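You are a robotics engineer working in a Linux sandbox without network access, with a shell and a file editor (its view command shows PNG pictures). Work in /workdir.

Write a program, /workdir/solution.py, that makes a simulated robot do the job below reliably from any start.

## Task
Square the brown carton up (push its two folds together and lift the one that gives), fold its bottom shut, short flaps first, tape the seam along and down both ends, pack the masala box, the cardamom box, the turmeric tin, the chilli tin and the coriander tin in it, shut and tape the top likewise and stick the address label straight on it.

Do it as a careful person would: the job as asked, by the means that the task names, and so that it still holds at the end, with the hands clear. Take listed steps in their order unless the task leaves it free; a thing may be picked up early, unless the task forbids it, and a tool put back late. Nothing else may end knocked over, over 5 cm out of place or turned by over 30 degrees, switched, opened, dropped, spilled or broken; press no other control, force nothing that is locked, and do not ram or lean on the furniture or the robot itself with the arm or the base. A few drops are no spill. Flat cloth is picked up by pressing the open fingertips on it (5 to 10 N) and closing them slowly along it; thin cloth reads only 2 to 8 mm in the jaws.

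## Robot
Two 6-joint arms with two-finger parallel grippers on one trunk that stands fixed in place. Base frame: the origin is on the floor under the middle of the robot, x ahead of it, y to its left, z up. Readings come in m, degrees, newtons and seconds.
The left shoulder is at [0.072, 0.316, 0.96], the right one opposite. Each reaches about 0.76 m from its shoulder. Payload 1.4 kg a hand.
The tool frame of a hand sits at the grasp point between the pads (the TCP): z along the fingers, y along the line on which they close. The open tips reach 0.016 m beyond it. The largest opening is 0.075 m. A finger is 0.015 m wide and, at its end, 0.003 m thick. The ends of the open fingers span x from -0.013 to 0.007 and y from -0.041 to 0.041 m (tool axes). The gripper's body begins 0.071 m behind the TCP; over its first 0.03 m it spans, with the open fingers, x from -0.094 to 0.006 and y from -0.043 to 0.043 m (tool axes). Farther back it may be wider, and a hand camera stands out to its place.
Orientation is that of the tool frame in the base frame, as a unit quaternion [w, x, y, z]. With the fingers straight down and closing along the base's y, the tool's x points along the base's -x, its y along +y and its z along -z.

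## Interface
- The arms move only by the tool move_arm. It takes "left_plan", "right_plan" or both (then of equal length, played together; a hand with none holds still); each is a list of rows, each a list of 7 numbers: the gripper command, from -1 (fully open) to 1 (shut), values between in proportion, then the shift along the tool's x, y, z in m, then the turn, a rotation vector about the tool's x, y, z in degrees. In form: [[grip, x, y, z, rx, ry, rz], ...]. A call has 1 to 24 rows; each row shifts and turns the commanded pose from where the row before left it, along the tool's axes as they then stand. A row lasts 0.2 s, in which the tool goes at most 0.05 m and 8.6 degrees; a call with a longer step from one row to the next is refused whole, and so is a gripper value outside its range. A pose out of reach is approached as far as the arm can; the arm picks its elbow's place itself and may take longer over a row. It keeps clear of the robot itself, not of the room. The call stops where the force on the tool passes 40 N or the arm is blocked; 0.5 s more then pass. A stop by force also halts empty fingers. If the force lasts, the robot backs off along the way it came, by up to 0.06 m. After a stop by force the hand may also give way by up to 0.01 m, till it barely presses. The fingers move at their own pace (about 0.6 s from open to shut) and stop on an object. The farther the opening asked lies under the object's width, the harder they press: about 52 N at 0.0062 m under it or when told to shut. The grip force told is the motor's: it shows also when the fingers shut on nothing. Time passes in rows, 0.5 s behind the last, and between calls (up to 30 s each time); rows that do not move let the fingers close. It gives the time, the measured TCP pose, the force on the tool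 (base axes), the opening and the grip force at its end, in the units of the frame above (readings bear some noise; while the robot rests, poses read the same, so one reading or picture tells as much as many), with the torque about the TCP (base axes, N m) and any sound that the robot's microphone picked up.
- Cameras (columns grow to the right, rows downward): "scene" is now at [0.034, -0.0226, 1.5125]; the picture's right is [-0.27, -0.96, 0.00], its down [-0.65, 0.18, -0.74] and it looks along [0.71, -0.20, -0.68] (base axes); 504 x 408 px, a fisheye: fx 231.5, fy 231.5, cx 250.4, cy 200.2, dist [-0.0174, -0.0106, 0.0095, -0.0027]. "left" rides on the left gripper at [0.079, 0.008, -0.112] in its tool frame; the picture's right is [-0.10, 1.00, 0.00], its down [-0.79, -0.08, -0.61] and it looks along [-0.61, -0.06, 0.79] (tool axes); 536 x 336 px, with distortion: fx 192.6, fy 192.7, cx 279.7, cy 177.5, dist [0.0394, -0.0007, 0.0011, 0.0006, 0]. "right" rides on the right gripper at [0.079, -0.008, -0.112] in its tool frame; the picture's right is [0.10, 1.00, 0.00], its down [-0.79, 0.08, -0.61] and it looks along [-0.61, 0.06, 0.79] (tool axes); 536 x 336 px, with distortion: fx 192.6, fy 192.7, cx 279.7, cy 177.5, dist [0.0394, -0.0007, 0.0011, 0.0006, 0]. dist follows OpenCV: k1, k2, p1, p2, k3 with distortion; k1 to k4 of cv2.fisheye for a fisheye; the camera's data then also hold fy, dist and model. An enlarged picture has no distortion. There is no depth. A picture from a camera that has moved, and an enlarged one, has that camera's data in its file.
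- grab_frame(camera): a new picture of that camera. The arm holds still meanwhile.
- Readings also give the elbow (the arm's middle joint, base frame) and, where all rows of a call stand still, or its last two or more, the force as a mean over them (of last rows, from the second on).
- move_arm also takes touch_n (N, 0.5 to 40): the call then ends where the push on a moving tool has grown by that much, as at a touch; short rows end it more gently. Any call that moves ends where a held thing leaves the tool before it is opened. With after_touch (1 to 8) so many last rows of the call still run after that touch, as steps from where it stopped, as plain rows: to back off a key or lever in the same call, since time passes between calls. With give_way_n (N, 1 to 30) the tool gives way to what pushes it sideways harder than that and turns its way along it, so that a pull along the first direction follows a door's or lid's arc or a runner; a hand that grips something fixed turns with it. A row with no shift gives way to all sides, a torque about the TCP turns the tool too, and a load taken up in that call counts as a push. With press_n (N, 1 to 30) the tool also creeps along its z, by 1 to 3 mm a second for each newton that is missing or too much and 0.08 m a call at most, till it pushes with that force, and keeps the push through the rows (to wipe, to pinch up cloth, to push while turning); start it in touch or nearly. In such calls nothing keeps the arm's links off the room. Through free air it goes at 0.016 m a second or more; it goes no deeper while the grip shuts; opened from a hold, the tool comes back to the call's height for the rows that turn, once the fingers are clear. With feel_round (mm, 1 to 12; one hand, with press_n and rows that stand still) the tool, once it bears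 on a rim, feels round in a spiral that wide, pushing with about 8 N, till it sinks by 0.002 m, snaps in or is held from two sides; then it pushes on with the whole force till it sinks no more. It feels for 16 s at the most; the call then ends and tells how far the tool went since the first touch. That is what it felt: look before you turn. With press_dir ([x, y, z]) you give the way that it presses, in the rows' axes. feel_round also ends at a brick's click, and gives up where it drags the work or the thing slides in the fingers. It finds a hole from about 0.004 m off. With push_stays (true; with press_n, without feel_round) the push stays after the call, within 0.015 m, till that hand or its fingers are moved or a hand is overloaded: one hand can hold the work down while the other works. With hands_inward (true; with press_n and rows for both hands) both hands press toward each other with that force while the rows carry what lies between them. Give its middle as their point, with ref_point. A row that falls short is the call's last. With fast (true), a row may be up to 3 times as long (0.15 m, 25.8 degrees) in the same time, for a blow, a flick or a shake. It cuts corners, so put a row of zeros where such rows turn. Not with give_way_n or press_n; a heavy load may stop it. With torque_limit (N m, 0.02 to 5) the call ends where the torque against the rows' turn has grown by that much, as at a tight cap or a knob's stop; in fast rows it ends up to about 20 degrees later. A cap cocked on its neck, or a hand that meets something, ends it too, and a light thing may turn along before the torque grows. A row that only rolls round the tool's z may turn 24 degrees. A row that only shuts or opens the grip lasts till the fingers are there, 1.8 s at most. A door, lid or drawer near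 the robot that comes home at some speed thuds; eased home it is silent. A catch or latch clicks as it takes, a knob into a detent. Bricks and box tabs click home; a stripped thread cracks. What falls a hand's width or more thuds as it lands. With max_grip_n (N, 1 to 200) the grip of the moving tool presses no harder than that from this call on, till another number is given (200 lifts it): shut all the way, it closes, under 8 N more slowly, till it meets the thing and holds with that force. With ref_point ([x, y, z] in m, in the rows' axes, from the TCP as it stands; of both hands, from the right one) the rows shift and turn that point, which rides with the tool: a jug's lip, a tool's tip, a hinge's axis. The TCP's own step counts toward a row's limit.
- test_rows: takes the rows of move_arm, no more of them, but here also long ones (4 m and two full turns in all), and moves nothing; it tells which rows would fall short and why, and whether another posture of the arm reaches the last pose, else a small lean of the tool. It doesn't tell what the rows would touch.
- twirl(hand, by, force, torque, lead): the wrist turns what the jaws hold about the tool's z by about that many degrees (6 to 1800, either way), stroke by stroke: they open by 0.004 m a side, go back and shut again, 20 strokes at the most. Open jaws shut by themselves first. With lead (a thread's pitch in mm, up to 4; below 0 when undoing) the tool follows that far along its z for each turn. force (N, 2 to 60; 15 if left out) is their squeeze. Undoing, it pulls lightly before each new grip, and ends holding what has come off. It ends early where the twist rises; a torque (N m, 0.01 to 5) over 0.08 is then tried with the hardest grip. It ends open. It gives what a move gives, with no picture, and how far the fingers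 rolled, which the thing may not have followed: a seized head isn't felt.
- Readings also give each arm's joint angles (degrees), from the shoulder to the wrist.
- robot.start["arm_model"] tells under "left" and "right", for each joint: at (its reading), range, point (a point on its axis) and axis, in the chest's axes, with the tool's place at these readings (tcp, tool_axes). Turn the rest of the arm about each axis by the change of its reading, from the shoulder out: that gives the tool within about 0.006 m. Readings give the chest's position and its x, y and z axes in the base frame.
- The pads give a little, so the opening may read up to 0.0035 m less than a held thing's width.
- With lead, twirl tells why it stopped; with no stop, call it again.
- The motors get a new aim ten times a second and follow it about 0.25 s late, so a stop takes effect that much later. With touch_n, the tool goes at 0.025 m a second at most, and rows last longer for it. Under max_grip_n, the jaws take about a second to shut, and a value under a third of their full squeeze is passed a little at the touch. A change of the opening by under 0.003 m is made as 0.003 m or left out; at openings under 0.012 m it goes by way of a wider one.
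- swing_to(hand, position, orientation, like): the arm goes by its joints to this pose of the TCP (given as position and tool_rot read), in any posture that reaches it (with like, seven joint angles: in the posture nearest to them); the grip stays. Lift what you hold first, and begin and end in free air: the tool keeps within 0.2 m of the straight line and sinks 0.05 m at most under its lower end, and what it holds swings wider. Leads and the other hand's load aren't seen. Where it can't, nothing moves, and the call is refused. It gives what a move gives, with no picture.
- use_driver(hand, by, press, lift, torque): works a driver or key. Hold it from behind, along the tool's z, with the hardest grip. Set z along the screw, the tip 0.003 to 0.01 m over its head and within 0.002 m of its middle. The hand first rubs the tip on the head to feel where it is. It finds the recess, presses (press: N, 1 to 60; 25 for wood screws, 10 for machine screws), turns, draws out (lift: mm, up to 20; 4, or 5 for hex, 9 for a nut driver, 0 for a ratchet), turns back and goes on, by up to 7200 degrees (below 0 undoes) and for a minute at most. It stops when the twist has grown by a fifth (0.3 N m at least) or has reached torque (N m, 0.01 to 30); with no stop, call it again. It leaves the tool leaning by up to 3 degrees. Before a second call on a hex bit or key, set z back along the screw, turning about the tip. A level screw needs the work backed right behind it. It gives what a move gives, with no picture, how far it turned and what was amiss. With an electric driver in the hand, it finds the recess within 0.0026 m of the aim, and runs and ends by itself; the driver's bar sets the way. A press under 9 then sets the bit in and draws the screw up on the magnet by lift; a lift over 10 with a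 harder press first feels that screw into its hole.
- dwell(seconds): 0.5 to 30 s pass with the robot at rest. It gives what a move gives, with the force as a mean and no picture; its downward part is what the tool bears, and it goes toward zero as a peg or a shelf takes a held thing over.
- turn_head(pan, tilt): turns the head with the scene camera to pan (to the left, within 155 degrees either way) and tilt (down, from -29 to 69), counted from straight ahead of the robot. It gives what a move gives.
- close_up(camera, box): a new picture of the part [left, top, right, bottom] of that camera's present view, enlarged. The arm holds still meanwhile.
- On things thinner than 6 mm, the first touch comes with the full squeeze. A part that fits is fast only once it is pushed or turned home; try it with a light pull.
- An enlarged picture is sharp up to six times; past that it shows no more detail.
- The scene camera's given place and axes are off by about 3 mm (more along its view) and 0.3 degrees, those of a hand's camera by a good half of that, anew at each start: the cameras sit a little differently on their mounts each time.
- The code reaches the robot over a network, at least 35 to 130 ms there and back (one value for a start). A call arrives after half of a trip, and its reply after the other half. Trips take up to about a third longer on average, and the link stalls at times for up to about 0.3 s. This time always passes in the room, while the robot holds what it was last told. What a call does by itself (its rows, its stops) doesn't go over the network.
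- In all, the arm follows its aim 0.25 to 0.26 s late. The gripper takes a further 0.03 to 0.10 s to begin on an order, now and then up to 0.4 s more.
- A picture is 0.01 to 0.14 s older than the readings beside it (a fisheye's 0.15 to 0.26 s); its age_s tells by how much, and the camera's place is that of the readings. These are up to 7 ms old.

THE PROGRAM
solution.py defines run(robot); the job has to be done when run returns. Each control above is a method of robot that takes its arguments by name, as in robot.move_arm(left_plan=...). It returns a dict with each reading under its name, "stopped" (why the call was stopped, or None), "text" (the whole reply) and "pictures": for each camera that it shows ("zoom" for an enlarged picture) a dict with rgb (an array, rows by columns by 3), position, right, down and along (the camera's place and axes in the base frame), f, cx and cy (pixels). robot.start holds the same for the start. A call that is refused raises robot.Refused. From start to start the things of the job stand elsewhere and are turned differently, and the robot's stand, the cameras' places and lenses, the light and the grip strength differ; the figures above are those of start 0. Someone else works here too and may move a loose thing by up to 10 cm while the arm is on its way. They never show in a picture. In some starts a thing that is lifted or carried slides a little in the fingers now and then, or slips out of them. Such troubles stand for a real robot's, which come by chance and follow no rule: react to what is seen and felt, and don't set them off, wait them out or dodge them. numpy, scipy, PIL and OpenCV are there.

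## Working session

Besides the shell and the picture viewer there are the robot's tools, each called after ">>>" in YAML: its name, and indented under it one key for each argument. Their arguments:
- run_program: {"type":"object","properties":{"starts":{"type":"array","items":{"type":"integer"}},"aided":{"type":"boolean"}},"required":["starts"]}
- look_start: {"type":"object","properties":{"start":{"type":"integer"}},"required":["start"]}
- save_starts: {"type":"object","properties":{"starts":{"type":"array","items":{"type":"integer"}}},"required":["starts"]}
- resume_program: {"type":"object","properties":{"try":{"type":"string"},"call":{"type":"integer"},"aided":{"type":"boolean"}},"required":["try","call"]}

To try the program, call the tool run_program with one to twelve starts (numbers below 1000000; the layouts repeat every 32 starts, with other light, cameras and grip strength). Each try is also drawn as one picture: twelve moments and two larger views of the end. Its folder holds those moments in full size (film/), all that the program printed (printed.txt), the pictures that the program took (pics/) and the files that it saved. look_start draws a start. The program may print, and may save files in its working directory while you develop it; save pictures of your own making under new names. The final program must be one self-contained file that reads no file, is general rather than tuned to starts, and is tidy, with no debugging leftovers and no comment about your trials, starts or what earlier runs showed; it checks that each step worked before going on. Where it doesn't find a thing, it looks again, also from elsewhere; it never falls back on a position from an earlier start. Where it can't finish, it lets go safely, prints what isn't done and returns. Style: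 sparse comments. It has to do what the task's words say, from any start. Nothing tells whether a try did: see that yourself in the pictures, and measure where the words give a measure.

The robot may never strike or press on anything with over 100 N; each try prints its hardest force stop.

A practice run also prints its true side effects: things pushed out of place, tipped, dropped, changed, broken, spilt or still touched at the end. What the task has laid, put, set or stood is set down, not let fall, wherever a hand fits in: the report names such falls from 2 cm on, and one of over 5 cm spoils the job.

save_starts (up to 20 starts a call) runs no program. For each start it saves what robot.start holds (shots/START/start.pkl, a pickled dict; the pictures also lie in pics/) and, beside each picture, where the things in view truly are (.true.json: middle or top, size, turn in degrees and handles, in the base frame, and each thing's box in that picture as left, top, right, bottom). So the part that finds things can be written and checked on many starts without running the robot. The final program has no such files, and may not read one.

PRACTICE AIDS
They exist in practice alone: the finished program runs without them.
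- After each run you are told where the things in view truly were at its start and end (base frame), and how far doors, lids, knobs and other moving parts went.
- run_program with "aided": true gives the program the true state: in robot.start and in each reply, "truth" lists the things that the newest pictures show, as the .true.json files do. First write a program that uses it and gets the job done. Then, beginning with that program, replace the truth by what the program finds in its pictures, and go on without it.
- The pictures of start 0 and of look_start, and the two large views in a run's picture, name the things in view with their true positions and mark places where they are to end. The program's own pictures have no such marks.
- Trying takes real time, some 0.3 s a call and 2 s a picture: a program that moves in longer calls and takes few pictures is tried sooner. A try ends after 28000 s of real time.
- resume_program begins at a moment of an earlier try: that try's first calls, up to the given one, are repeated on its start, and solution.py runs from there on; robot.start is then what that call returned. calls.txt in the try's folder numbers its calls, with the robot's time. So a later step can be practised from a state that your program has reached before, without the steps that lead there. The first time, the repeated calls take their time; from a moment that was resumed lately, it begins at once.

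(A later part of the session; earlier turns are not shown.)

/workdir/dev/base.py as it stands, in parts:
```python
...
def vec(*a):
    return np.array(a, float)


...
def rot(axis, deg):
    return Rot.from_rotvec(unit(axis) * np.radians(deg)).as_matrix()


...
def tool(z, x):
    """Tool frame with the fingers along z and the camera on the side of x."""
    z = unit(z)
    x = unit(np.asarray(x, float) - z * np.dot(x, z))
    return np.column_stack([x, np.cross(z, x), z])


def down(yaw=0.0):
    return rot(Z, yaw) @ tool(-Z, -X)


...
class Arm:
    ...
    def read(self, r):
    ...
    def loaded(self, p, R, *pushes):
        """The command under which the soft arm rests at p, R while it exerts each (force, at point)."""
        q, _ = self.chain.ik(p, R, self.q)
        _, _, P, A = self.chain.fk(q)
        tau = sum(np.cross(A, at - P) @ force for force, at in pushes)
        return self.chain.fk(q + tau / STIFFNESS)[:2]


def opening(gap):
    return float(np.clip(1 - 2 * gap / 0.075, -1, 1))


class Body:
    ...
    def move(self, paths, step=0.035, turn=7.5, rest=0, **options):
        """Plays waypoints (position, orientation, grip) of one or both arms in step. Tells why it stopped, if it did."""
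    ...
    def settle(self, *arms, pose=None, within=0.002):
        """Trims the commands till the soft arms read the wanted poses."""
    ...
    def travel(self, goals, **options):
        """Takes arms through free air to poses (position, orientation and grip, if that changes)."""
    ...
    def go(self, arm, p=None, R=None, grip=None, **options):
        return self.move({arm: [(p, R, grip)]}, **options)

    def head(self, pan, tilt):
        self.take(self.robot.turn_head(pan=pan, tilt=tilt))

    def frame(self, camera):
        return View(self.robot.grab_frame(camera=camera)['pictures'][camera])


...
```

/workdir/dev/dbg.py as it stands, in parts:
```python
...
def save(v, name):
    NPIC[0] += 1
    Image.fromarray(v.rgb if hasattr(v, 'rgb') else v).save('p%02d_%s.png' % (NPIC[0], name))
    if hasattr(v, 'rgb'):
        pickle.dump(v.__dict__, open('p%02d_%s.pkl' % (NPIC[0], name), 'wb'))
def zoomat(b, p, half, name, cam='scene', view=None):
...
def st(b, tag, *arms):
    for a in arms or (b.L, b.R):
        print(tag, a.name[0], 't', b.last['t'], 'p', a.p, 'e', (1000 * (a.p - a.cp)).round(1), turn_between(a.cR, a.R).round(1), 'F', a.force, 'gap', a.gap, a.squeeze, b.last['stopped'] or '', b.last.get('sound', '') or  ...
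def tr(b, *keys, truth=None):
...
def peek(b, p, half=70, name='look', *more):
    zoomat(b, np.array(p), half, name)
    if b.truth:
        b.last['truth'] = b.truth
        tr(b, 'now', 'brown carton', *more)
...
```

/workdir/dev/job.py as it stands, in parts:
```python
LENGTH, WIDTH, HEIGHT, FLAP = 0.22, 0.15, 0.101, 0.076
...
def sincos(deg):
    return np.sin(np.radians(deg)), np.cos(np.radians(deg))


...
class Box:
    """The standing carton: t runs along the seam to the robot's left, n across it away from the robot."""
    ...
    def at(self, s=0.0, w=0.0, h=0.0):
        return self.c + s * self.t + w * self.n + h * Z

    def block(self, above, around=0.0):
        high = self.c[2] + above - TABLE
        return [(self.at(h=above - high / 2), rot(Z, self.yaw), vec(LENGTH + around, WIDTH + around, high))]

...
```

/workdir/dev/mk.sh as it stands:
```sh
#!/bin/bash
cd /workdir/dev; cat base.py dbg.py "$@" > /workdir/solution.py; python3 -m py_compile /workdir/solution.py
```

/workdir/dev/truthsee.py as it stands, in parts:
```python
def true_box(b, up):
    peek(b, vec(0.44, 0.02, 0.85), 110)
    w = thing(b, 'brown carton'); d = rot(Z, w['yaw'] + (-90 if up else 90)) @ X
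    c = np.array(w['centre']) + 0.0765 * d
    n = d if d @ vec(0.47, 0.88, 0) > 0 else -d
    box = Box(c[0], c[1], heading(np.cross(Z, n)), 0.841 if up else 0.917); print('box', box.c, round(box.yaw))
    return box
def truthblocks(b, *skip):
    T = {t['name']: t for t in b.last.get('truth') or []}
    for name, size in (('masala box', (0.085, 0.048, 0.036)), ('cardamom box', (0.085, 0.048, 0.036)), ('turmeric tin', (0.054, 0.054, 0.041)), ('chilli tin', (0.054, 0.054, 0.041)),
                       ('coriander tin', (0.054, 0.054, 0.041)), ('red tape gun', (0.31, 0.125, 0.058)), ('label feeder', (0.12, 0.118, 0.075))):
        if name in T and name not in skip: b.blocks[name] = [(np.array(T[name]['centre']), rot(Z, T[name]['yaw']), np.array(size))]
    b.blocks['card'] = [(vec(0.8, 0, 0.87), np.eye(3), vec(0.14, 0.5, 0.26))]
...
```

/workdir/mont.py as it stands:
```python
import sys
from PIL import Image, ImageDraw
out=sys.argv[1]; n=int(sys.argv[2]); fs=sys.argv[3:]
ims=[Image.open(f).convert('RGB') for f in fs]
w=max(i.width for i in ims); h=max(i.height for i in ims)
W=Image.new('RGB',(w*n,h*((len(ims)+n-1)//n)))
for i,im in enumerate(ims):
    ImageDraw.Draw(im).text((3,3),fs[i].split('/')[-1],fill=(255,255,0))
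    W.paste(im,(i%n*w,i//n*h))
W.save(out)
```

```bash
cd /workdir/dev; cat >> job.py <<'EOF'


def turn_box(b, box, by):
    """Swings the far end round with one fingertip."""
    R, pivot = b.R, box.at(0.045, 0, -0.045)

    def pose(a, off=0.0):
        Q = rot(Z, a)
        tip = pivot + Q @ (-0.13 * box.t - (WIDTH / 2 + 0.004 + off) * box.n)
        Rt = tool(-Z + 0.9 * rot(Z, 0.1 * a - 10) @ box.n, -box.n)
        return tip - 0.016 * Rt[:, 2], Rt, 1

    b.travel({R: pose(0, 0.035)})
    b.settle(R, within=0.004)
    b.move({R: [pose(a) for a in np.linspace(0, by, 8)] + [pose(by, 0.035)]}, step=0.018)


def pinch_pose(tip, ahead, pitch):
    """Jaws that close on a level sheet, their tips at tip."""
    s, c = sincos(pitch)
    R = tool(s * ahead - c * Z, np.cross(Z, ahead))
    return tip - 0.016 * R[:, 2], R
EOF
cat > e30.py <<'EOF'
def run(robot):
    b = Body(robot); L, R = b.L, b.R
    box = true_box(b, True); truthblocks(b); b.blocks['carton'] = box.block(0.01, 0.01)
    turn_box(b, box, 62); st(b, 'turned', R); tr(b, 'brown carton')
    b.blocks['carton'] = Box(0.445, 0.08, 210, 0.841).block(0.01, 0.02)
    c, d = vec(0.405, -0.43, 0.815), X
    p, Rp = pinch_pose(c - 0.041 * d, d, 45)
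    b.travel({R: (p - 0.05 * Rp[:, 2], Rp, opening(0.045))}); b.settle(R); save(b.frame('right'), 'hover')
    peek(b, vec(0.44, 0.05, 0.8), 70)
    b.go(R, p, step=0.01); b.settle(R); st(b, 'in', R); save(b.frame('right'), 'in')
    b.go(R, grip=1, max_grip_n=200); st(b, 'pinch', R); save(b.frame('right'), 'pinch'); tr(b, 'address label')
    for k in (0.01, 0.03, 0.06, 0.1):
        b.go(R, p + k * (Z - 0.5 * d), step=0.01); st(b, 'lift', R); save(b.frame('right'), 'lift'); tr(b, 'address label', 'label feeder')
    b.head(-45, 55); v = b.frame('scene'); zoomat(b, R.p + 0.05 * d, 40, 'held', view=v); b.head(0, 58); b.go(R)
EOF
./mk.sh job.py truthsee.py e30.py
```

```text
(no output)
```

>>> resume_program:
  try: "057_start28"
  call: 404
  aided: true

```text
start 28: the program ran to its end; ended at 755 s after 31 calls; force stops 1, the hardest at 73 N; side effects: spice label is still touched; picture: runs/058_start28/film.png
truly, at the start (base frame, m): brown carton middle [0.415, 0.075, 0.742], turned -90.0 degrees; masala box middle [0.49, 0.444, 0.758], turned -144.0 degrees; brown carton inside top [0.37, 0.075, 0.818], turned -90.0 degrees; cardamom box middle [0.553, 0.277, 0.758], turned 27.0 degrees; turmeric tin middle [0.27, 0.364, 0.76], turned -55.0 degrees; chilli tin middle [0.374, 0.37, 0.76], turned 18.0 degrees; coriander tin middle [0.624, 0.187, 0.76], turned -115.0 degrees; address label middle [0.405, -0.43, 0.815], turned -90.0 degrees; label feeder middle [0.431, -0.43, 0.777], turned -90.0 degrees; red tape gun middle [0.438, -0.281, 0.769], turned 2.0 degrees; brown carton left bottom flap middle [0.33, 0.11, 0.748], turned to 0.0 degrees (shut 90.0, open 0.0); brown carton left wall middle [0.415, 0.11, 0.748], turned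 to 2.0 degrees (shut 90.0, open 0.0); brown carton front bottom flap middle [0.326, 0.075, 0.742], turned to 0.0 degrees (shut 90.0, open 0.0); brown carton left top flap middle [0.5, 0.11, 0.748], turned to 0.0 degrees (shut 90.0, open 0.0); brown carton right bottom flap middle [0.33, -0.11, 0.744], turned to -0.0 degrees (shut 90.0, open 0.0); brown carton front top flap middle [0.504, 0.075, 0.742], turned to 0.0 degrees (shut 90.0, open 0.0)
truly, at the end (base frame, m): turmeric tin middle [0.33, 0.427, 0.76], turned -58.0 degrees; address label middle [0.335, -0.431, 0.871], turned -95.0 degrees; label feeder middle [0.431, -0.43, 0.777], turned -90.0 degrees; red tape gun middle [0.376, -0.225, 0.769], turned -42.0 degrees; brown carton back top flap middle [0.463, 0.157, 0.843], turned to 90.3 degrees (shut 90.0, open 0.0); brown carton back wall middle [0.458, 0.194, 0.792], turned to 92.6 degrees (shut 90.0, open 0.0); brown carton right top flap middle [0.398, 0.11, 0.839], turned to 90.0 degrees (shut 90.0, open 0.0); brown carton right wall middle [0.361, 0.104, 0.792], turned to 87.4 degrees (shut 90.0, open 0.0); brown carton front top flap middle [0.48, 0.081, 0.843], turned to 90.2 degrees (shut 90.0, open 0.0); brown carton back bottom flap middle [0.463, 0.157, 0.742], turned to 90.0 degrees (shut 90.0, open 0.0)
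truly, parts that move: brown carton left bottom flap turns from 90 (shut) to 0 (open) degrees: 0 at the start, 0 to 0 on the way, 0 at the end; brown carton left wall turns from 90 (shut) to 0 (open) degrees: 2 at the start, 2 to 87.4 on the way, 87.4 at the end; brown carton front bottom flap turns from 90 (shut) to 0 (open) degrees: 0 at the start, 0 to 0 on the way, 0 at the end; brown carton left top flap turns from 90 (shut) to 0 (open) degrees: 0 at the start, 0 to 90 on the way, 90 at the end; brown carton right bottom flap turns from 90 (shut) to 0 (open) degrees: -0 at the start, -0 to -0 on the way, -0 at the end; brown carton front top flap turns from 90 (shut) to 0 (open) degrees: 0 at the start, 0 to 90.3 on the way, 90.2 at the end; brown carton back top flap turns from 90 (shut) to 0 (open) degrees: 90.3 at the start, 90.3 to 90.3 on the way, 90.3 at the end; brown carton back wall turns from 90 (shut) to 0 (open) degrees: 92.6 at the start, 92.6 to 92.6 on the way, 92.6 at the end
restored from /workdir/runs/057_start28/state.pkl 0.0007 722.6
   truth: bbf=90; brown carton [0.41, -0.036, 0.792] yaw 147.0 tilt 90; btf=90; bw=93; ftf=90; ltf=90; lw=87; rtf=90; rw=87
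box [0.4517 0.0282 0.841 ] 147
turned r t 730.8 p [0.5815 0.0121 0.8106] e [5.  4.7 2.7] [ 0.9 -1.7 -1.1] F [-7.4 -3.6  1.1] gap 0.0 41.3  
   truth: brown carton [0.485, 0.043, 0.792] yaw -172.0 tilt 90
   truth: bbf=90; brown carton [0.485, 0.043, 0.792] yaw -172.0 tilt 90; btf=90; bw=93; ftf=90; ltf=90; lw=87; rtf=90; rw=87
in r t 743.7 p [ 0.3535 -0.4312  0.827 ] e [ 0.8 -1.2  0.7] [ 0.  -0.2  0.2] F [ 1.1 -0.3 -1.4] gap 0.0452 0.0  
   [t=744.8] STOP stopped in row 1 (right hand): the force on the tool passed its limit at 73 N (the readings are from after the stop); the commanded pose is now the measured one
pinch r t 744.8 p [ 0.363  -0.4284  0.8416] e [0. 0. 0.] [0. 0. 0.] F [-2.98 -1.17  1.38] gap 0.0003 58.4 stopped in row 1 (right hand): the force on the tool passed its limit at 73 N (the readings are from after the stop); the commanded pose is now the measured one 
   truth: address label [0.418, -0.432, 0.829] yaw -94.0 tilt 0
lift r t 745.9 p [ 0.3501 -0.4328  0.8414] e [ 2.4 -2.8  5.1] [-1.5 -1.3 -1. ] F [ 6.  -2.1  3. ] gap 0.0003 57.9  
   truth: address label [0.399, -0.433, 0.839] yaw -94.0 tilt 41; label feeder [0.431, -0.43, 0.777] yaw -90.0 tilt 0
lift r t 747.3 p [ 0.3318 -0.4311  0.8498] e [-5.9 -1.1 -6.5] [ 1.9 -1.5 -0.8] F [ 1.3 -0.1 -2.1] gap 0.0003 57.9  
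   truth: address label [0.387, -0.434, 0.832] yaw -94.0 tilt 8; label feeder [0.431, -0.43, 0.777] yaw -90.0 tilt 0
lift r t 748.8 p [ 0.3159 -0.4318  0.8785] e [-6.8 -1.8 -7.8] [ 3.  -2.4 -0.8] F [ 0.9  0.1 -2.6] gap 0.0003 57.9  
   truth: address label [0.367, -0.435, 0.847] yaw -95.0 tilt 31; label feeder [0.431, -0.43, 0.777] yaw -90.0 tilt 0
lift r t 750.5 p [ 0.2978 -0.4306  0.9185] e [-4.9 -0.6 -7.8] [ 3.  -2.4 -0.6] F [ 0.5  0.2 -2.3] gap 0.0003 57.8  
   truth: address label [0.337, -0.433, 0.872] yaw -95.0 tilt 54; label feeder [0.431, -0.43, 0.777] yaw -90.0 tilt 0
```

```bash
cd /workdir; tail -32 runs/058_start28/calls.txt | tr '\n' ';'; python3 mont.py /tmp/m.png 3 runs/058_start28/p0[2-9]*.png runs/058_start28/p10*.png
```

```text
404 722.6 s move_arm;405 722.7 s grab_frame;406 722.8 s close_up;407 725.6 s move_arm;408 726.6 s move_arm;409 730.8 s move_arm;410 736.0 s move_arm;411 737.0 s move_arm;412 737.9 s move_arm;413 738.9 s move_arm;414 739.0 s grab_frame;415 739.1 s close_up;416 740.8 s move_arm;417 741.8 s move_arm;418 742.8 s move_arm;419 743.7 s move_arm;420 743.8 s grab_frame;421 744.8 s move_arm;422 744.9 s grab_frame;423 745.9 s move_arm;424 746.0 s grab_frame;425 747.3 s move_arm;426 747.3 s grab_frame;427 748.8 s move_arm;428 748.8 s grab_frame;429 750.5 s move_arm;430 750.6 s grab_frame;431 752.2 s turn_head;432 752.3 s grab_frame;433 752.3 s close_up;434 754.0 s turn_head;435 754.8 s move_arm;
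```

View /tmp/m.png

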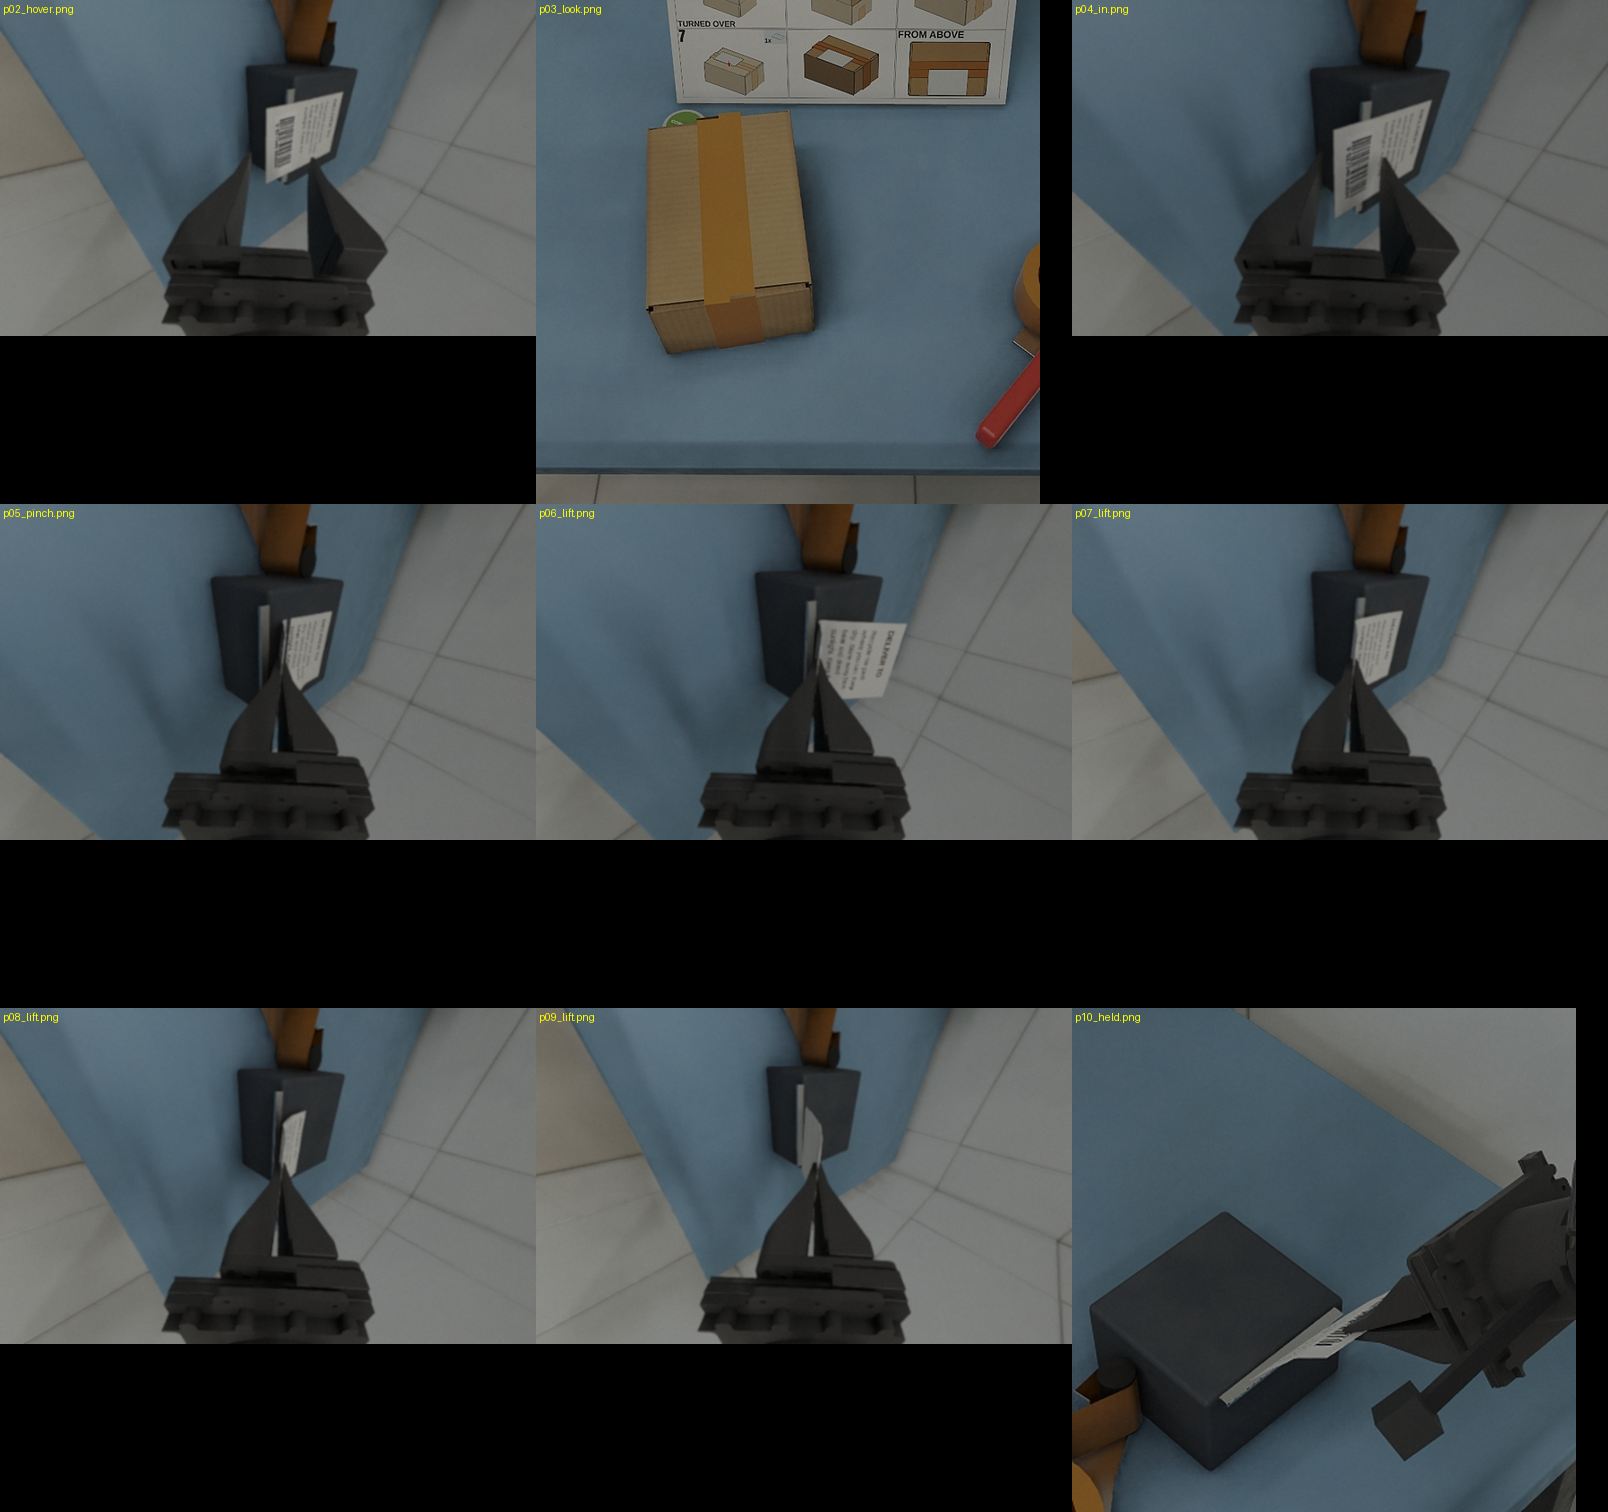

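```bash
cd /workdir/dev; python3 - <<'EOF'
s=open('job.py').read()
a=s.index('def turn_box'); e=s.index('def pinch_pose')
s=s[:a]+'''def turn_box(b, box, by):
    """Turns the carton to the left on the spot, a fingertip on each long wall."""
    def poses(a, off=0.0):
        now = Box(*box.c[:2], box.yaw + a, box.c[2])
        goal = {}
        for arm, R in ((b.L, tool(-Z - 0.6 * now.n, now.t)), (b.R, tool(-Z + 0.9 * box.n, -box.n))):
            goal[arm] = (now.at(0.075 * arm.side, (WIDTH / 2 + 0.004 + off) * arm.side, -0.04) - 0.016 * R[:, 2], R, 1)
        return goal

    b.travel(poses(0, 0.035))
    b.settle(b.L, b.R, within=0.004)
    way = [poses(a) for a in np.linspace(0, by, 7)] + [poses(by, 0.035)]
    b.move({a: [w[a] for w in way] for a in (b.L, b.R)}, step=0.018)
    b.blocks['carton'] = Box(*box.c[:2], box.yaw + by, box.c[2]).block(0.01, 0.02)


'''+s[e:]
open('job.py','w').write(s)
EOF
cat > e30.py <<'EOF'
def run(robot):
    b = Body(robot); L, R = b.L, b.R
    box = true_box(b, True); truthblocks(b); b.blocks['carton'] = box.block(0.01, 0.01)
    turn_box(b, box, 65); st(b, 'turned'); tr(b, 'brown carton')
    c, d = vec(0.405, -0.43, 0.815), X
    p, Rp = pinch_pose(c - 0.046 * d + 0.002 * Z, d, 45)
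    b.travel({L: (vec(0.3, 0.3, 0.98), down(), 1), R: (p - 0.05 * Rp[:, 2], Rp, opening(0.04))}); b.settle(R); save(b.frame('right'), 'hover')
    box = true_box(b, True); b.blocks['carton'] = box.block(0.01, 0.01)
    b.go(R, p, step=0.01); b.settle(R); st(b, 'in', R); v = b.frame('right'); zoomat(b, p, 70, 'in', cam='right', view=v)
    b.go(R, grip=1, max_grip_n=7); st(b, 'pinch', R); zoomat(b, p, 70, 'pinch', cam='right', view=v); tr(b, 'address label')
    b.go(R, grip=1, max_grip_n=200)
    b.go(R, p + 0.1 * (Z - 0.5 * d), step=0.012); st(b, 'lift', R); tr(b, 'address label', 'label feeder')
    R.load = np.array([[x, 0, z, 0.015] for x in (-0.025, 0.025) for z in (0.03, 0.06, 0.1)])
    ahead = -box.t if box.t[0] < 0 else box.t; print(ahead)
    mid = box.at(0, 0, 0.005) - 0.036 * np.cross(Z, ahead)
    p, Rp = pinch_pose(mid - 0.02 * ahead + 0.09 * Z, ahead, 58)
    b.travel({R: (p, Rp)}); b.settle(R); peek(b, mid + 0.03 * Z, 50, 'over', 'address label'); save(b.frame('right'), 'over')
    b.memo.update(mid=mid, ahead=ahead); b.go(R)
EOF
./mk.sh job.py truthsee.py e30.py
```

```text
(no output)
```

>>> resume_program:
  try: "057_start28"
  call: 404
  aided: true

```text
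start 28: the program ran to its end; ended at 760 s after 26 calls; force stops 0; side effects: spice label is still touched; picture: runs/059_start28/film.png
truly, at the start (base frame, m): brown carton middle [0.415, 0.075, 0.742], turned -90.0 degrees; masala box middle [0.49, 0.444, 0.758], turned -144.0 degrees; brown carton inside top [0.37, 0.075, 0.818], turned -90.0 degrees; cardamom box middle [0.553, 0.277, 0.758], turned 27.0 degrees; turmeric tin middle [0.27, 0.364, 0.76], turned -55.0 degrees; chilli tin middle [0.374, 0.37, 0.76], turned 18.0 degrees; coriander tin middle [0.624, 0.187, 0.76], turned -115.0 degrees; address label middle [0.405, -0.43, 0.815], turned -90.0 degrees; label feeder middle [0.431, -0.43, 0.777], turned -90.0 degrees; red tape gun middle [0.438, -0.281, 0.769], turned 2.0 degrees; brown carton left bottom flap middle [0.33, 0.11, 0.748], turned to 0.0 degrees (shut 90.0, open 0.0); brown carton left wall middle [0.415, 0.11, 0.748], turned to 2.0 degrees (shut 90.0, open 0.0); brown carton front bottom flap middle [0.326, 0.075, 0.742], turned to 0.0 degrees (shut 90.0, open 0.0); brown carton left top flap middle [0.5, 0.11, 0.748], turned to 0.0 degrees (shut 90.0, open 0.0); brown carton right bottom flap middle [0.33, -0.11, 0.744], turned to -0.0 degrees (shut 90.0, open 0.0); brown carton front top flap middle [0.504, 0.075, 0.742], turned to 0.0 degrees (shut 90.0, open 0.0)
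truly, at the end (base frame, m): brown carton middle [0.489, -0.032, 0.792], turned -153.0 degrees; turmeric tin middle [0.33, 0.427, 0.76], turned -58.0 degrees; coriander tin middle [0.624, 0.187, 0.76], turned -115.0 degrees; address label middle [0.482, -0.006, 0.896], turned -67.0 degrees; brown carton front top flap middle [0.471, 0.002, 0.843], turned to 90.2 degrees (shut 90.0, open 0.0); brown carton right top flap middle [0.385, 0.003, 0.839], turned to 90.0 degrees (shut 90.0, open 0.0); brown carton back top flap middle [0.431, 0.068, 0.843], turned to 90.3 degrees (shut 90.0, open 0.0); brown carton left top flap middle [0.518, 0.067, 0.839], turned to 90.0 degrees (shut 90.0, open 0.0); brown carton right wall middle [0.351, -0.015, 0.792], turned to 87.4 degrees (shut 90.0, open 0.0); brown carton back wall middle [0.414, 0.102, 0.792], turned to 92.6 degrees (shut 90.0, open 0.0); brown carton right bottom flap middle [0.385, 0.003, 0.745], turned to 89.7 degrees (shut 90.0, open 0.0); brown carton left wall middle [0.551, 0.086, 0.792], turned to 87.4 degrees (shut 90.0, open 0.0); red tape gun middle [0.376, -0.225, 0.769], turned -42.0 degrees; leaflet middle [0.789, 0.0, 0.873], turned -90.0 degrees; label feeder middle [0.431, -0.43, 0.777], turned -90.0 degrees
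truly, parts that move: brown carton left bottom flap turns from 90 (shut) to 0 (open) degrees: 0 at the start, 0 to 0 on the way, 0 at the end; brown carton left wall turns from 90 (shut) to 0 (open) degrees: 2 at the start, 2 to 87.4 on the way, 87.4 at the end; brown carton front bottom flap turns from 90 (shut) to 0 (open) degrees: 0 at the start, 0 to 0 on the way, 0 at the end; brown carton left top flap turns from 90 (shut) to 0 (open) degrees: 0 at the start, 0 to 90 on the way, 90 at the end; brown carton right bottom flap turns from 90 (shut) to 0 (open) degrees: -0 at the start, -0 to 89.7 on the way, 89.7 at the end; brown carton front top flap turns from 90 (shut) to 0 (open) degrees: 0 at the start, 0 to 90.2 on the way, 90.2 at the end; brown carton right top flap turns from 90 (shut) to 0 (open) degrees: 90 at the start, 90 to 90 on the way, 90 at the end; brown carton right wall turns from 90 (shut) to 0 (open) degrees: 87.4 at the start, 87.4 to 87.4 on the way, 87.4 at the end
restored from /workdir/runs/057_start28/state.pkl 0.0007 722.6
   truth: brown carton [0.41, -0.036, 0.792] yaw 147.0 tilt 90; btf=90; bw=93; ftf=90; ltf=90; lw=87; rtf=90; rw=87
box [0.4517 0.0282 0.841 ] 147
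turned l t 734.8 p [0.3204 0.091  0.8112] e [-2.9 -1.1 -3.5] [-0.2  1.1 -0.6] F [ 3.2 -1.5 -1.6] gap 0.0 0.0  
turned r t 734.8 p [ 0.57   -0.0366  0.8135] e [0.2 1.2 0.6] [ 0.6 -0.1  0.7] F [-5.4 -1.9  1. ] gap 0.0 41.7  
   truth: brown carton [0.489, -0.032, 0.792] yaw -153.0 tilt 90
   truth: brown carton [0.489, -0.032, 0.792] yaw -153.0 tilt 90; btf=90; bw=93; ftf=90; ltf=90; lw=87; rtf=90; rw=87
box [0.4543 0.0362 0.841 ] -153
in r t 746.4 p [ 0.348  -0.4313  0.8281] e [ 0.3 -1.3 -0.2] [-0.1 -0.5 -0.5] F [-1.1  1.   2.4] gap 0.0399 0.0  
pinch r t 749.0 p [ 0.3488 -0.4317  0.8288] e [ 1.1 -1.7  0.5] [-0.4 -0.1 -0.1] F [-2.7   0.33  2.67] gap 0.0165 7.1  
   truth: address label [0.405, -0.43, 0.817] yaw -90.0 tilt 0
lift r t 753.0 p [ 0.3029 -0.4394  0.9281] e [ 5.2 -9.4 -0.2] [-0.3 -2.2 -0.1] F [ 1.   0.7 -1.7] gap 0.0003 13.9  
   truth: address label [0.34, -0.441, 0.88] yaw -96.0 tilt 55; label feeder [0.431, -0.43, 0.777] yaw -90.0 tilt 0
[ 0.891  0.454 -0.   ]
   truth: address label [0.482, -0.006, 0.896] yaw -67.0 tilt 47; brown carton [0.489, -0.032, 0.792] yaw -153.0 tilt 90; btf=90; bw=93; ftf=90; ltf=90; lw=87; rbf=90; rtf=90; rw=87
```

```bash
cd /workdir; tail -1 runs/059_start28/calls.txt | tr '\n' ';'; python3 mont.py /tmp/m.png 2 runs/059_start28/p0[4-7]*.png
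```

```text
430 759.8 s move_arm;
```

View /tmp/m.png

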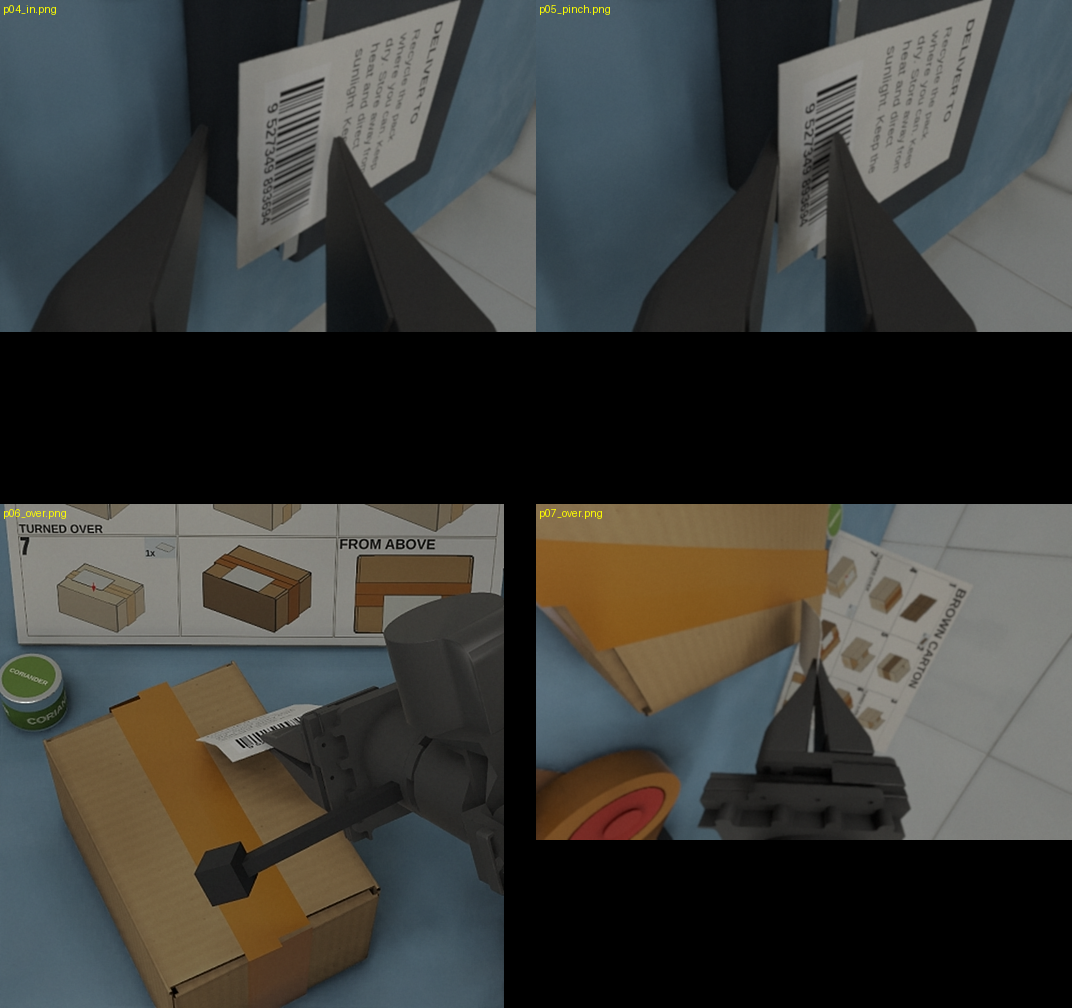

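```bash
cd /workdir/dev; cat > e31.py <<'EOF'
def run(robot):
    b = Body(robot); L, R = b.L, b.R
    mid, ahead = b.memo['mid'], b.memo['ahead']; left = np.cross(Z, ahead)
    box = true_box(b, True); truthblocks(b); b.blocks['carton'] = box.block(0.01, 0.01)
    def at(a, h): return pinch_pose(mid + a * ahead + h * Z, ahead, 58)
    for a, h in ((-0.005, 0.088), (-0.008, 0.07), (-0.024, 0.05), (-0.034, 0.03), (-0.04, 0.007)):
        b.move({R: [at(a, h)]}, step=0.008); st(b, 'lay', R); peek(b, mid, 45, 'lay', 'address label')
    RL = tool(-Z - 0.6 * left, -ahead)
    def press(a, F, h=0.0):
        tip = mid + a * ahead + h * Z; return (*L.loaded(tip - 0.016 * RL[:, 2], RL, (-F * Z, tip)), 1)
    b.travel({L: press(0.03, 0, 0.04)}); b.settle(L)
    b.move({L: [press(0.03, 6)]}, step=0.008, rest=1); st(b, 'press', L); peek(b, mid, 45, 'press', 'address label')
    b.move({L: [press(0.045, 6), press(0.005, 6)]}, step=0.008, rest=1); st(b, 'press', L); tr(b, 'address label')
    b.go(R, R.cp + 0.006 * Z, grip=opening(0.015)); st(b, 'open', R); peek(b, mid, 45, 'open', 'address label'); save(b.frame('right'), 'open')
    b.go(R, R.cp - 0.04 * ahead, step=0.006); st(b, 'back', R); peek(b, mid, 45, 'back', 'address label')
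    b.go(R, R.cp - 0.03 * ahead + 0.05 * Z); b.travel({R: (vec(0.3, -0.28, 0.98), down(), -1)}); peek(b, mid, 45, 'away', 'address label')
    b.move({L: [press(-0.052, 6)]}, step=0.008, rest=1); st(b, 'press', L)
    b.move({L: [press(-0.052, 0, 0.04)]}); b.travel({L: (vec(0.3, 0.3, 0.98), down(), 1)}); peek(b, mid, 45, 'done', 'address label'); b.go(L)
EOF
./mk.sh job.py truthsee.py e31.py
```

```text
(no output)
```

>>> resume_program:
  try: "059_start28"
  call: 430
  aided: true

```text
start 28: the program ran to its end; ended at 795 s after 32 calls; force stops 0; side effects: none; picture: runs/060_start28/film.png
truly, at the start (base frame, m): brown carton middle [0.415, 0.075, 0.742], turned -90.0 degrees; masala box middle [0.49, 0.444, 0.758], turned -144.0 degrees; brown carton inside top [0.37, 0.075, 0.818], turned -90.0 degrees; cardamom box middle [0.553, 0.277, 0.758], turned 27.0 degrees; turmeric tin middle [0.27, 0.364, 0.76], turned -55.0 degrees; chilli tin middle [0.374, 0.37, 0.76], turned 18.0 degrees; coriander tin middle [0.624, 0.187, 0.76], turned -115.0 degrees; address label middle [0.405, -0.43, 0.815], turned -90.0 degrees; label feeder middle [0.431, -0.43, 0.777], turned -90.0 degrees; red tape gun middle [0.438, -0.281, 0.769], turned 2.0 degrees; brown carton left bottom flap middle [0.33, 0.11, 0.748], turned to 0.0 degrees (shut 90.0, open 0.0); brown carton left wall middle [0.415, 0.11, 0.748], turned to 2.0 degrees (shut 90.0, open 0.0); brown carton front bottom flap middle [0.326, 0.075, 0.742], turned to 0.0 degrees (shut 90.0, open 0.0); brown carton left top flap middle [0.5, 0.11, 0.748], turned to 0.0 degrees (shut 90.0, open 0.0); brown carton right bottom flap middle [0.33, -0.11, 0.744], turned to -0.0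 degrees (shut 90.0, open 0.0); brown carton front top flap middle [0.504, 0.075, 0.742], turned to 0.0 degrees (shut 90.0, open 0.0)
truly, at the end (base frame, m): brown carton middle [0.441, -0.062, 0.792], turned -154.0 degrees; turmeric tin middle [0.33, 0.427, 0.76], turned -58.0 degrees; coriander tin middle [0.624, 0.187, 0.76], turned -115.0 degrees; address label middle [0.431, -0.041, 0.846], turned -68.0 degrees; red tape gun middle [0.376, -0.225, 0.769], turned -42.0 degrees; label feeder middle [0.431, -0.43, 0.777], turned -90.0 degrees; brown carton right top flap middle [0.337, -0.024, 0.839], turned to 89.9 degrees (shut 90.0, open 0.0); brown carton back wall middle [0.369, 0.074, 0.792], turned to 92.5 degrees (shut 90.0, open 0.0); brown carton right wall middle [0.304, -0.042, 0.792], turned to 87.5 degrees (shut 90.0, open 0.0); brown carton back top flap middle [0.385, 0.04, 0.843], turned to 90.2 degrees (shut 90.0, open 0.0); brown carton front top flap middle [0.424, -0.027, 0.843], turned to 90.3 degrees (shut 90.0, open 0.0); brown carton left top flap middle [0.472, 0.037, 0.839], turned to 89.9 degrees (shut 90.0, open 0.0); brown carton left wall middle [0.505, 0.055, 0.792], turned to 87.5 degrees (shut 90.0, open 0.0)
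truly, parts that move: brown carton left bottom flap turns from 90 (shut) to 0 (open) degrees: 0 at the start, 0 to 0 on the way, 0 at the end; brown carton left wall turns from 90 (shut) to 0 (open) degrees: 2 at the start, 2 to 87.5 on the way, 87.5 at the end; brown carton front bottom flap turns from 90 (shut) to 0 (open) degrees: 0 at the start, 0 to 0 on the way, 0 at the end; brown carton left top flap turns from 90 (shut) to 0 (open) degrees: 0 at the start, 0 to 90 on the way, 89.9 at the end; brown carton right bottom flap turns from 90 (shut) to 0 (open) degrees: -0 at the start, -0 to 89.7 on the way, 89.7 at the end; brown carton front top flap turns from 90 (shut) to 0 (open) degrees: 0 at the start, 0 to 90.3 on the way, 90.3 at the end; brown carton right top flap turns from 90 (shut) to 0 (open) degrees: 90 at the start, 89.9 to 90 on the way, 89.9 at the end; brown carton right wall turns from 90 (shut) to 0 (open) degrees: 87.4 at the start, 87.4 to 87.5 on the way, 87.5 at the end
.489, -0.032, 0.792] yaw -153.0 tilt 90; btf=90; bw=93; ftf=90; ltf=90; lw=87; rbf=90; rtf=90; rw=87
lay r t 764.0 p [ 0.4371 -0.0126  0.9052] e [-0.   0.4  0.7] [ 0.4  0.2 -0.5] F [-0.3  0.4  1.9] gap 0.0003 14.2  
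   truth: address label [0.488, -0.005, 0.871] yaw -67.0 tilt 26; brown carton [0.489, -0.032, 0.792] yaw -153.0 tilt 90; btf=90; bw=93; ftf=90; ltf=90; lw=87; rbf=90; rtf=90; rw=87
lay r t 765.3 p [ 0.4272 -0.017   0.8856] e [-1.   0.5  1.1] [ 0.4  0.3 -0.5] F [ 0.  -0.4  3.4] gap 0.0003 13.3  
   truth: address label [0.481, -0.01, 0.861] yaw -67.0 tilt 13; brown carton [0.489, -0.032, 0.792] yaw -153.0 tilt 90; btf=90; bw=93; ftf=90; ltf=90; lw=87; rbf=90; rtf=90; rw=87
lay r t 766.7 p [ 0.4284 -0.0156  0.8745] e [ 5.5  4.6 13. ] [-2.7  0.4  0.2] F [-1.  -2.8  6.2] gap 0.0003 14.3  
   truth: address label [0.485, -0.007, 0.855] yaw -67.0 tilt 1; brown carton [0.493, -0.028, 0.792] yaw -153.0 tilt 90; btf=90; bw=93; ftf=90; ltf=90; lw=87; rbf=90; rtf=90; rw=87
press l t 774.9 p [0.4844 0.0318 0.8589] e [-2.  -4.  11.5] [ 2.   1.6 -0.5] F [ 0.1  3.2 13.7] gap 0.0 0.0  
   truth: address label [0.485, -0.007, 0.855] yaw -66.0 tilt 0; brown carton [0.493, -0.028, 0.792] yaw -153.0 tilt 90; btf=90; bw=93; ftf=90; ltf=90; lw=87; rbf=90; rtf=90; rw=87
press l t 777.6 p [0.4792 0.024  0.8599] e [15.2 -0.9 12.5] [ 3.4 -2.5  0.6] F [ 5.1  5.8 12.1] gap 0.0 0.0  
   truth: address label [0.485, -0.007, 0.855] yaw -66.0 tilt 0
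open r t 778.9 p [ 0.4281 -0.018   0.8755] e [5.2 2.2 8. ] [-2.  -0.  -0.1] F [ 0.9  0.3 -2.2] gap 0.0152 0.2  
   truth: address label [0.482, -0.009, 0.852] yaw -67.0 tilt 0; brown carton [0.492, -0.03, 0.792] yaw -153.0 tilt 90; btf=90; bw=93; ftf=90; ltf=90; lw=87; rbf=90; rtf=90; rw=87
back r t 781.1 p [ 0.3916 -0.0353  0.8751] e [4.4 3.1 7.6] [-1.6  0.2 -0.4] F [ 3.8  1.4 -1.4] gap 0.0152 0.1  
   truth: address label [0.48, -0.012, 0.847] yaw -67.0 tilt 0; brown carton [0.49, -0.032, 0.792] yaw -153.0 tilt 90; btf=90; bw=93; ftf=90; ltf=90; lw=87; rbf=90; rtf=90; rw=87
   truth: address label [0.48, -0.012, 0.846] yaw -67.0 tilt 0; brown carton [0.49, -0.032, 0.792] yaw -153.0 tilt 90; btf=90; bw=92; ftf=90; ltf=90; lw=88; rbf=90; rtf=90; rw=88
press l t 789.7 p [ 0.4287 -0.0079  0.8609] e [16.  -8.1 13.7] [ 4.9 -1.8  0.6] F [3.6 0.4 7.9] gap 0.0 0.0  
   truth: address label [0.431, -0.041, 0.846] yaw -68.0 tilt 0; brown carton [0.441, -0.062, 0.792] yaw -154.0 tilt 90; btf=90; bw=92; ftf=90; ltf=90; lw=88; rtf=90; rw=88
```

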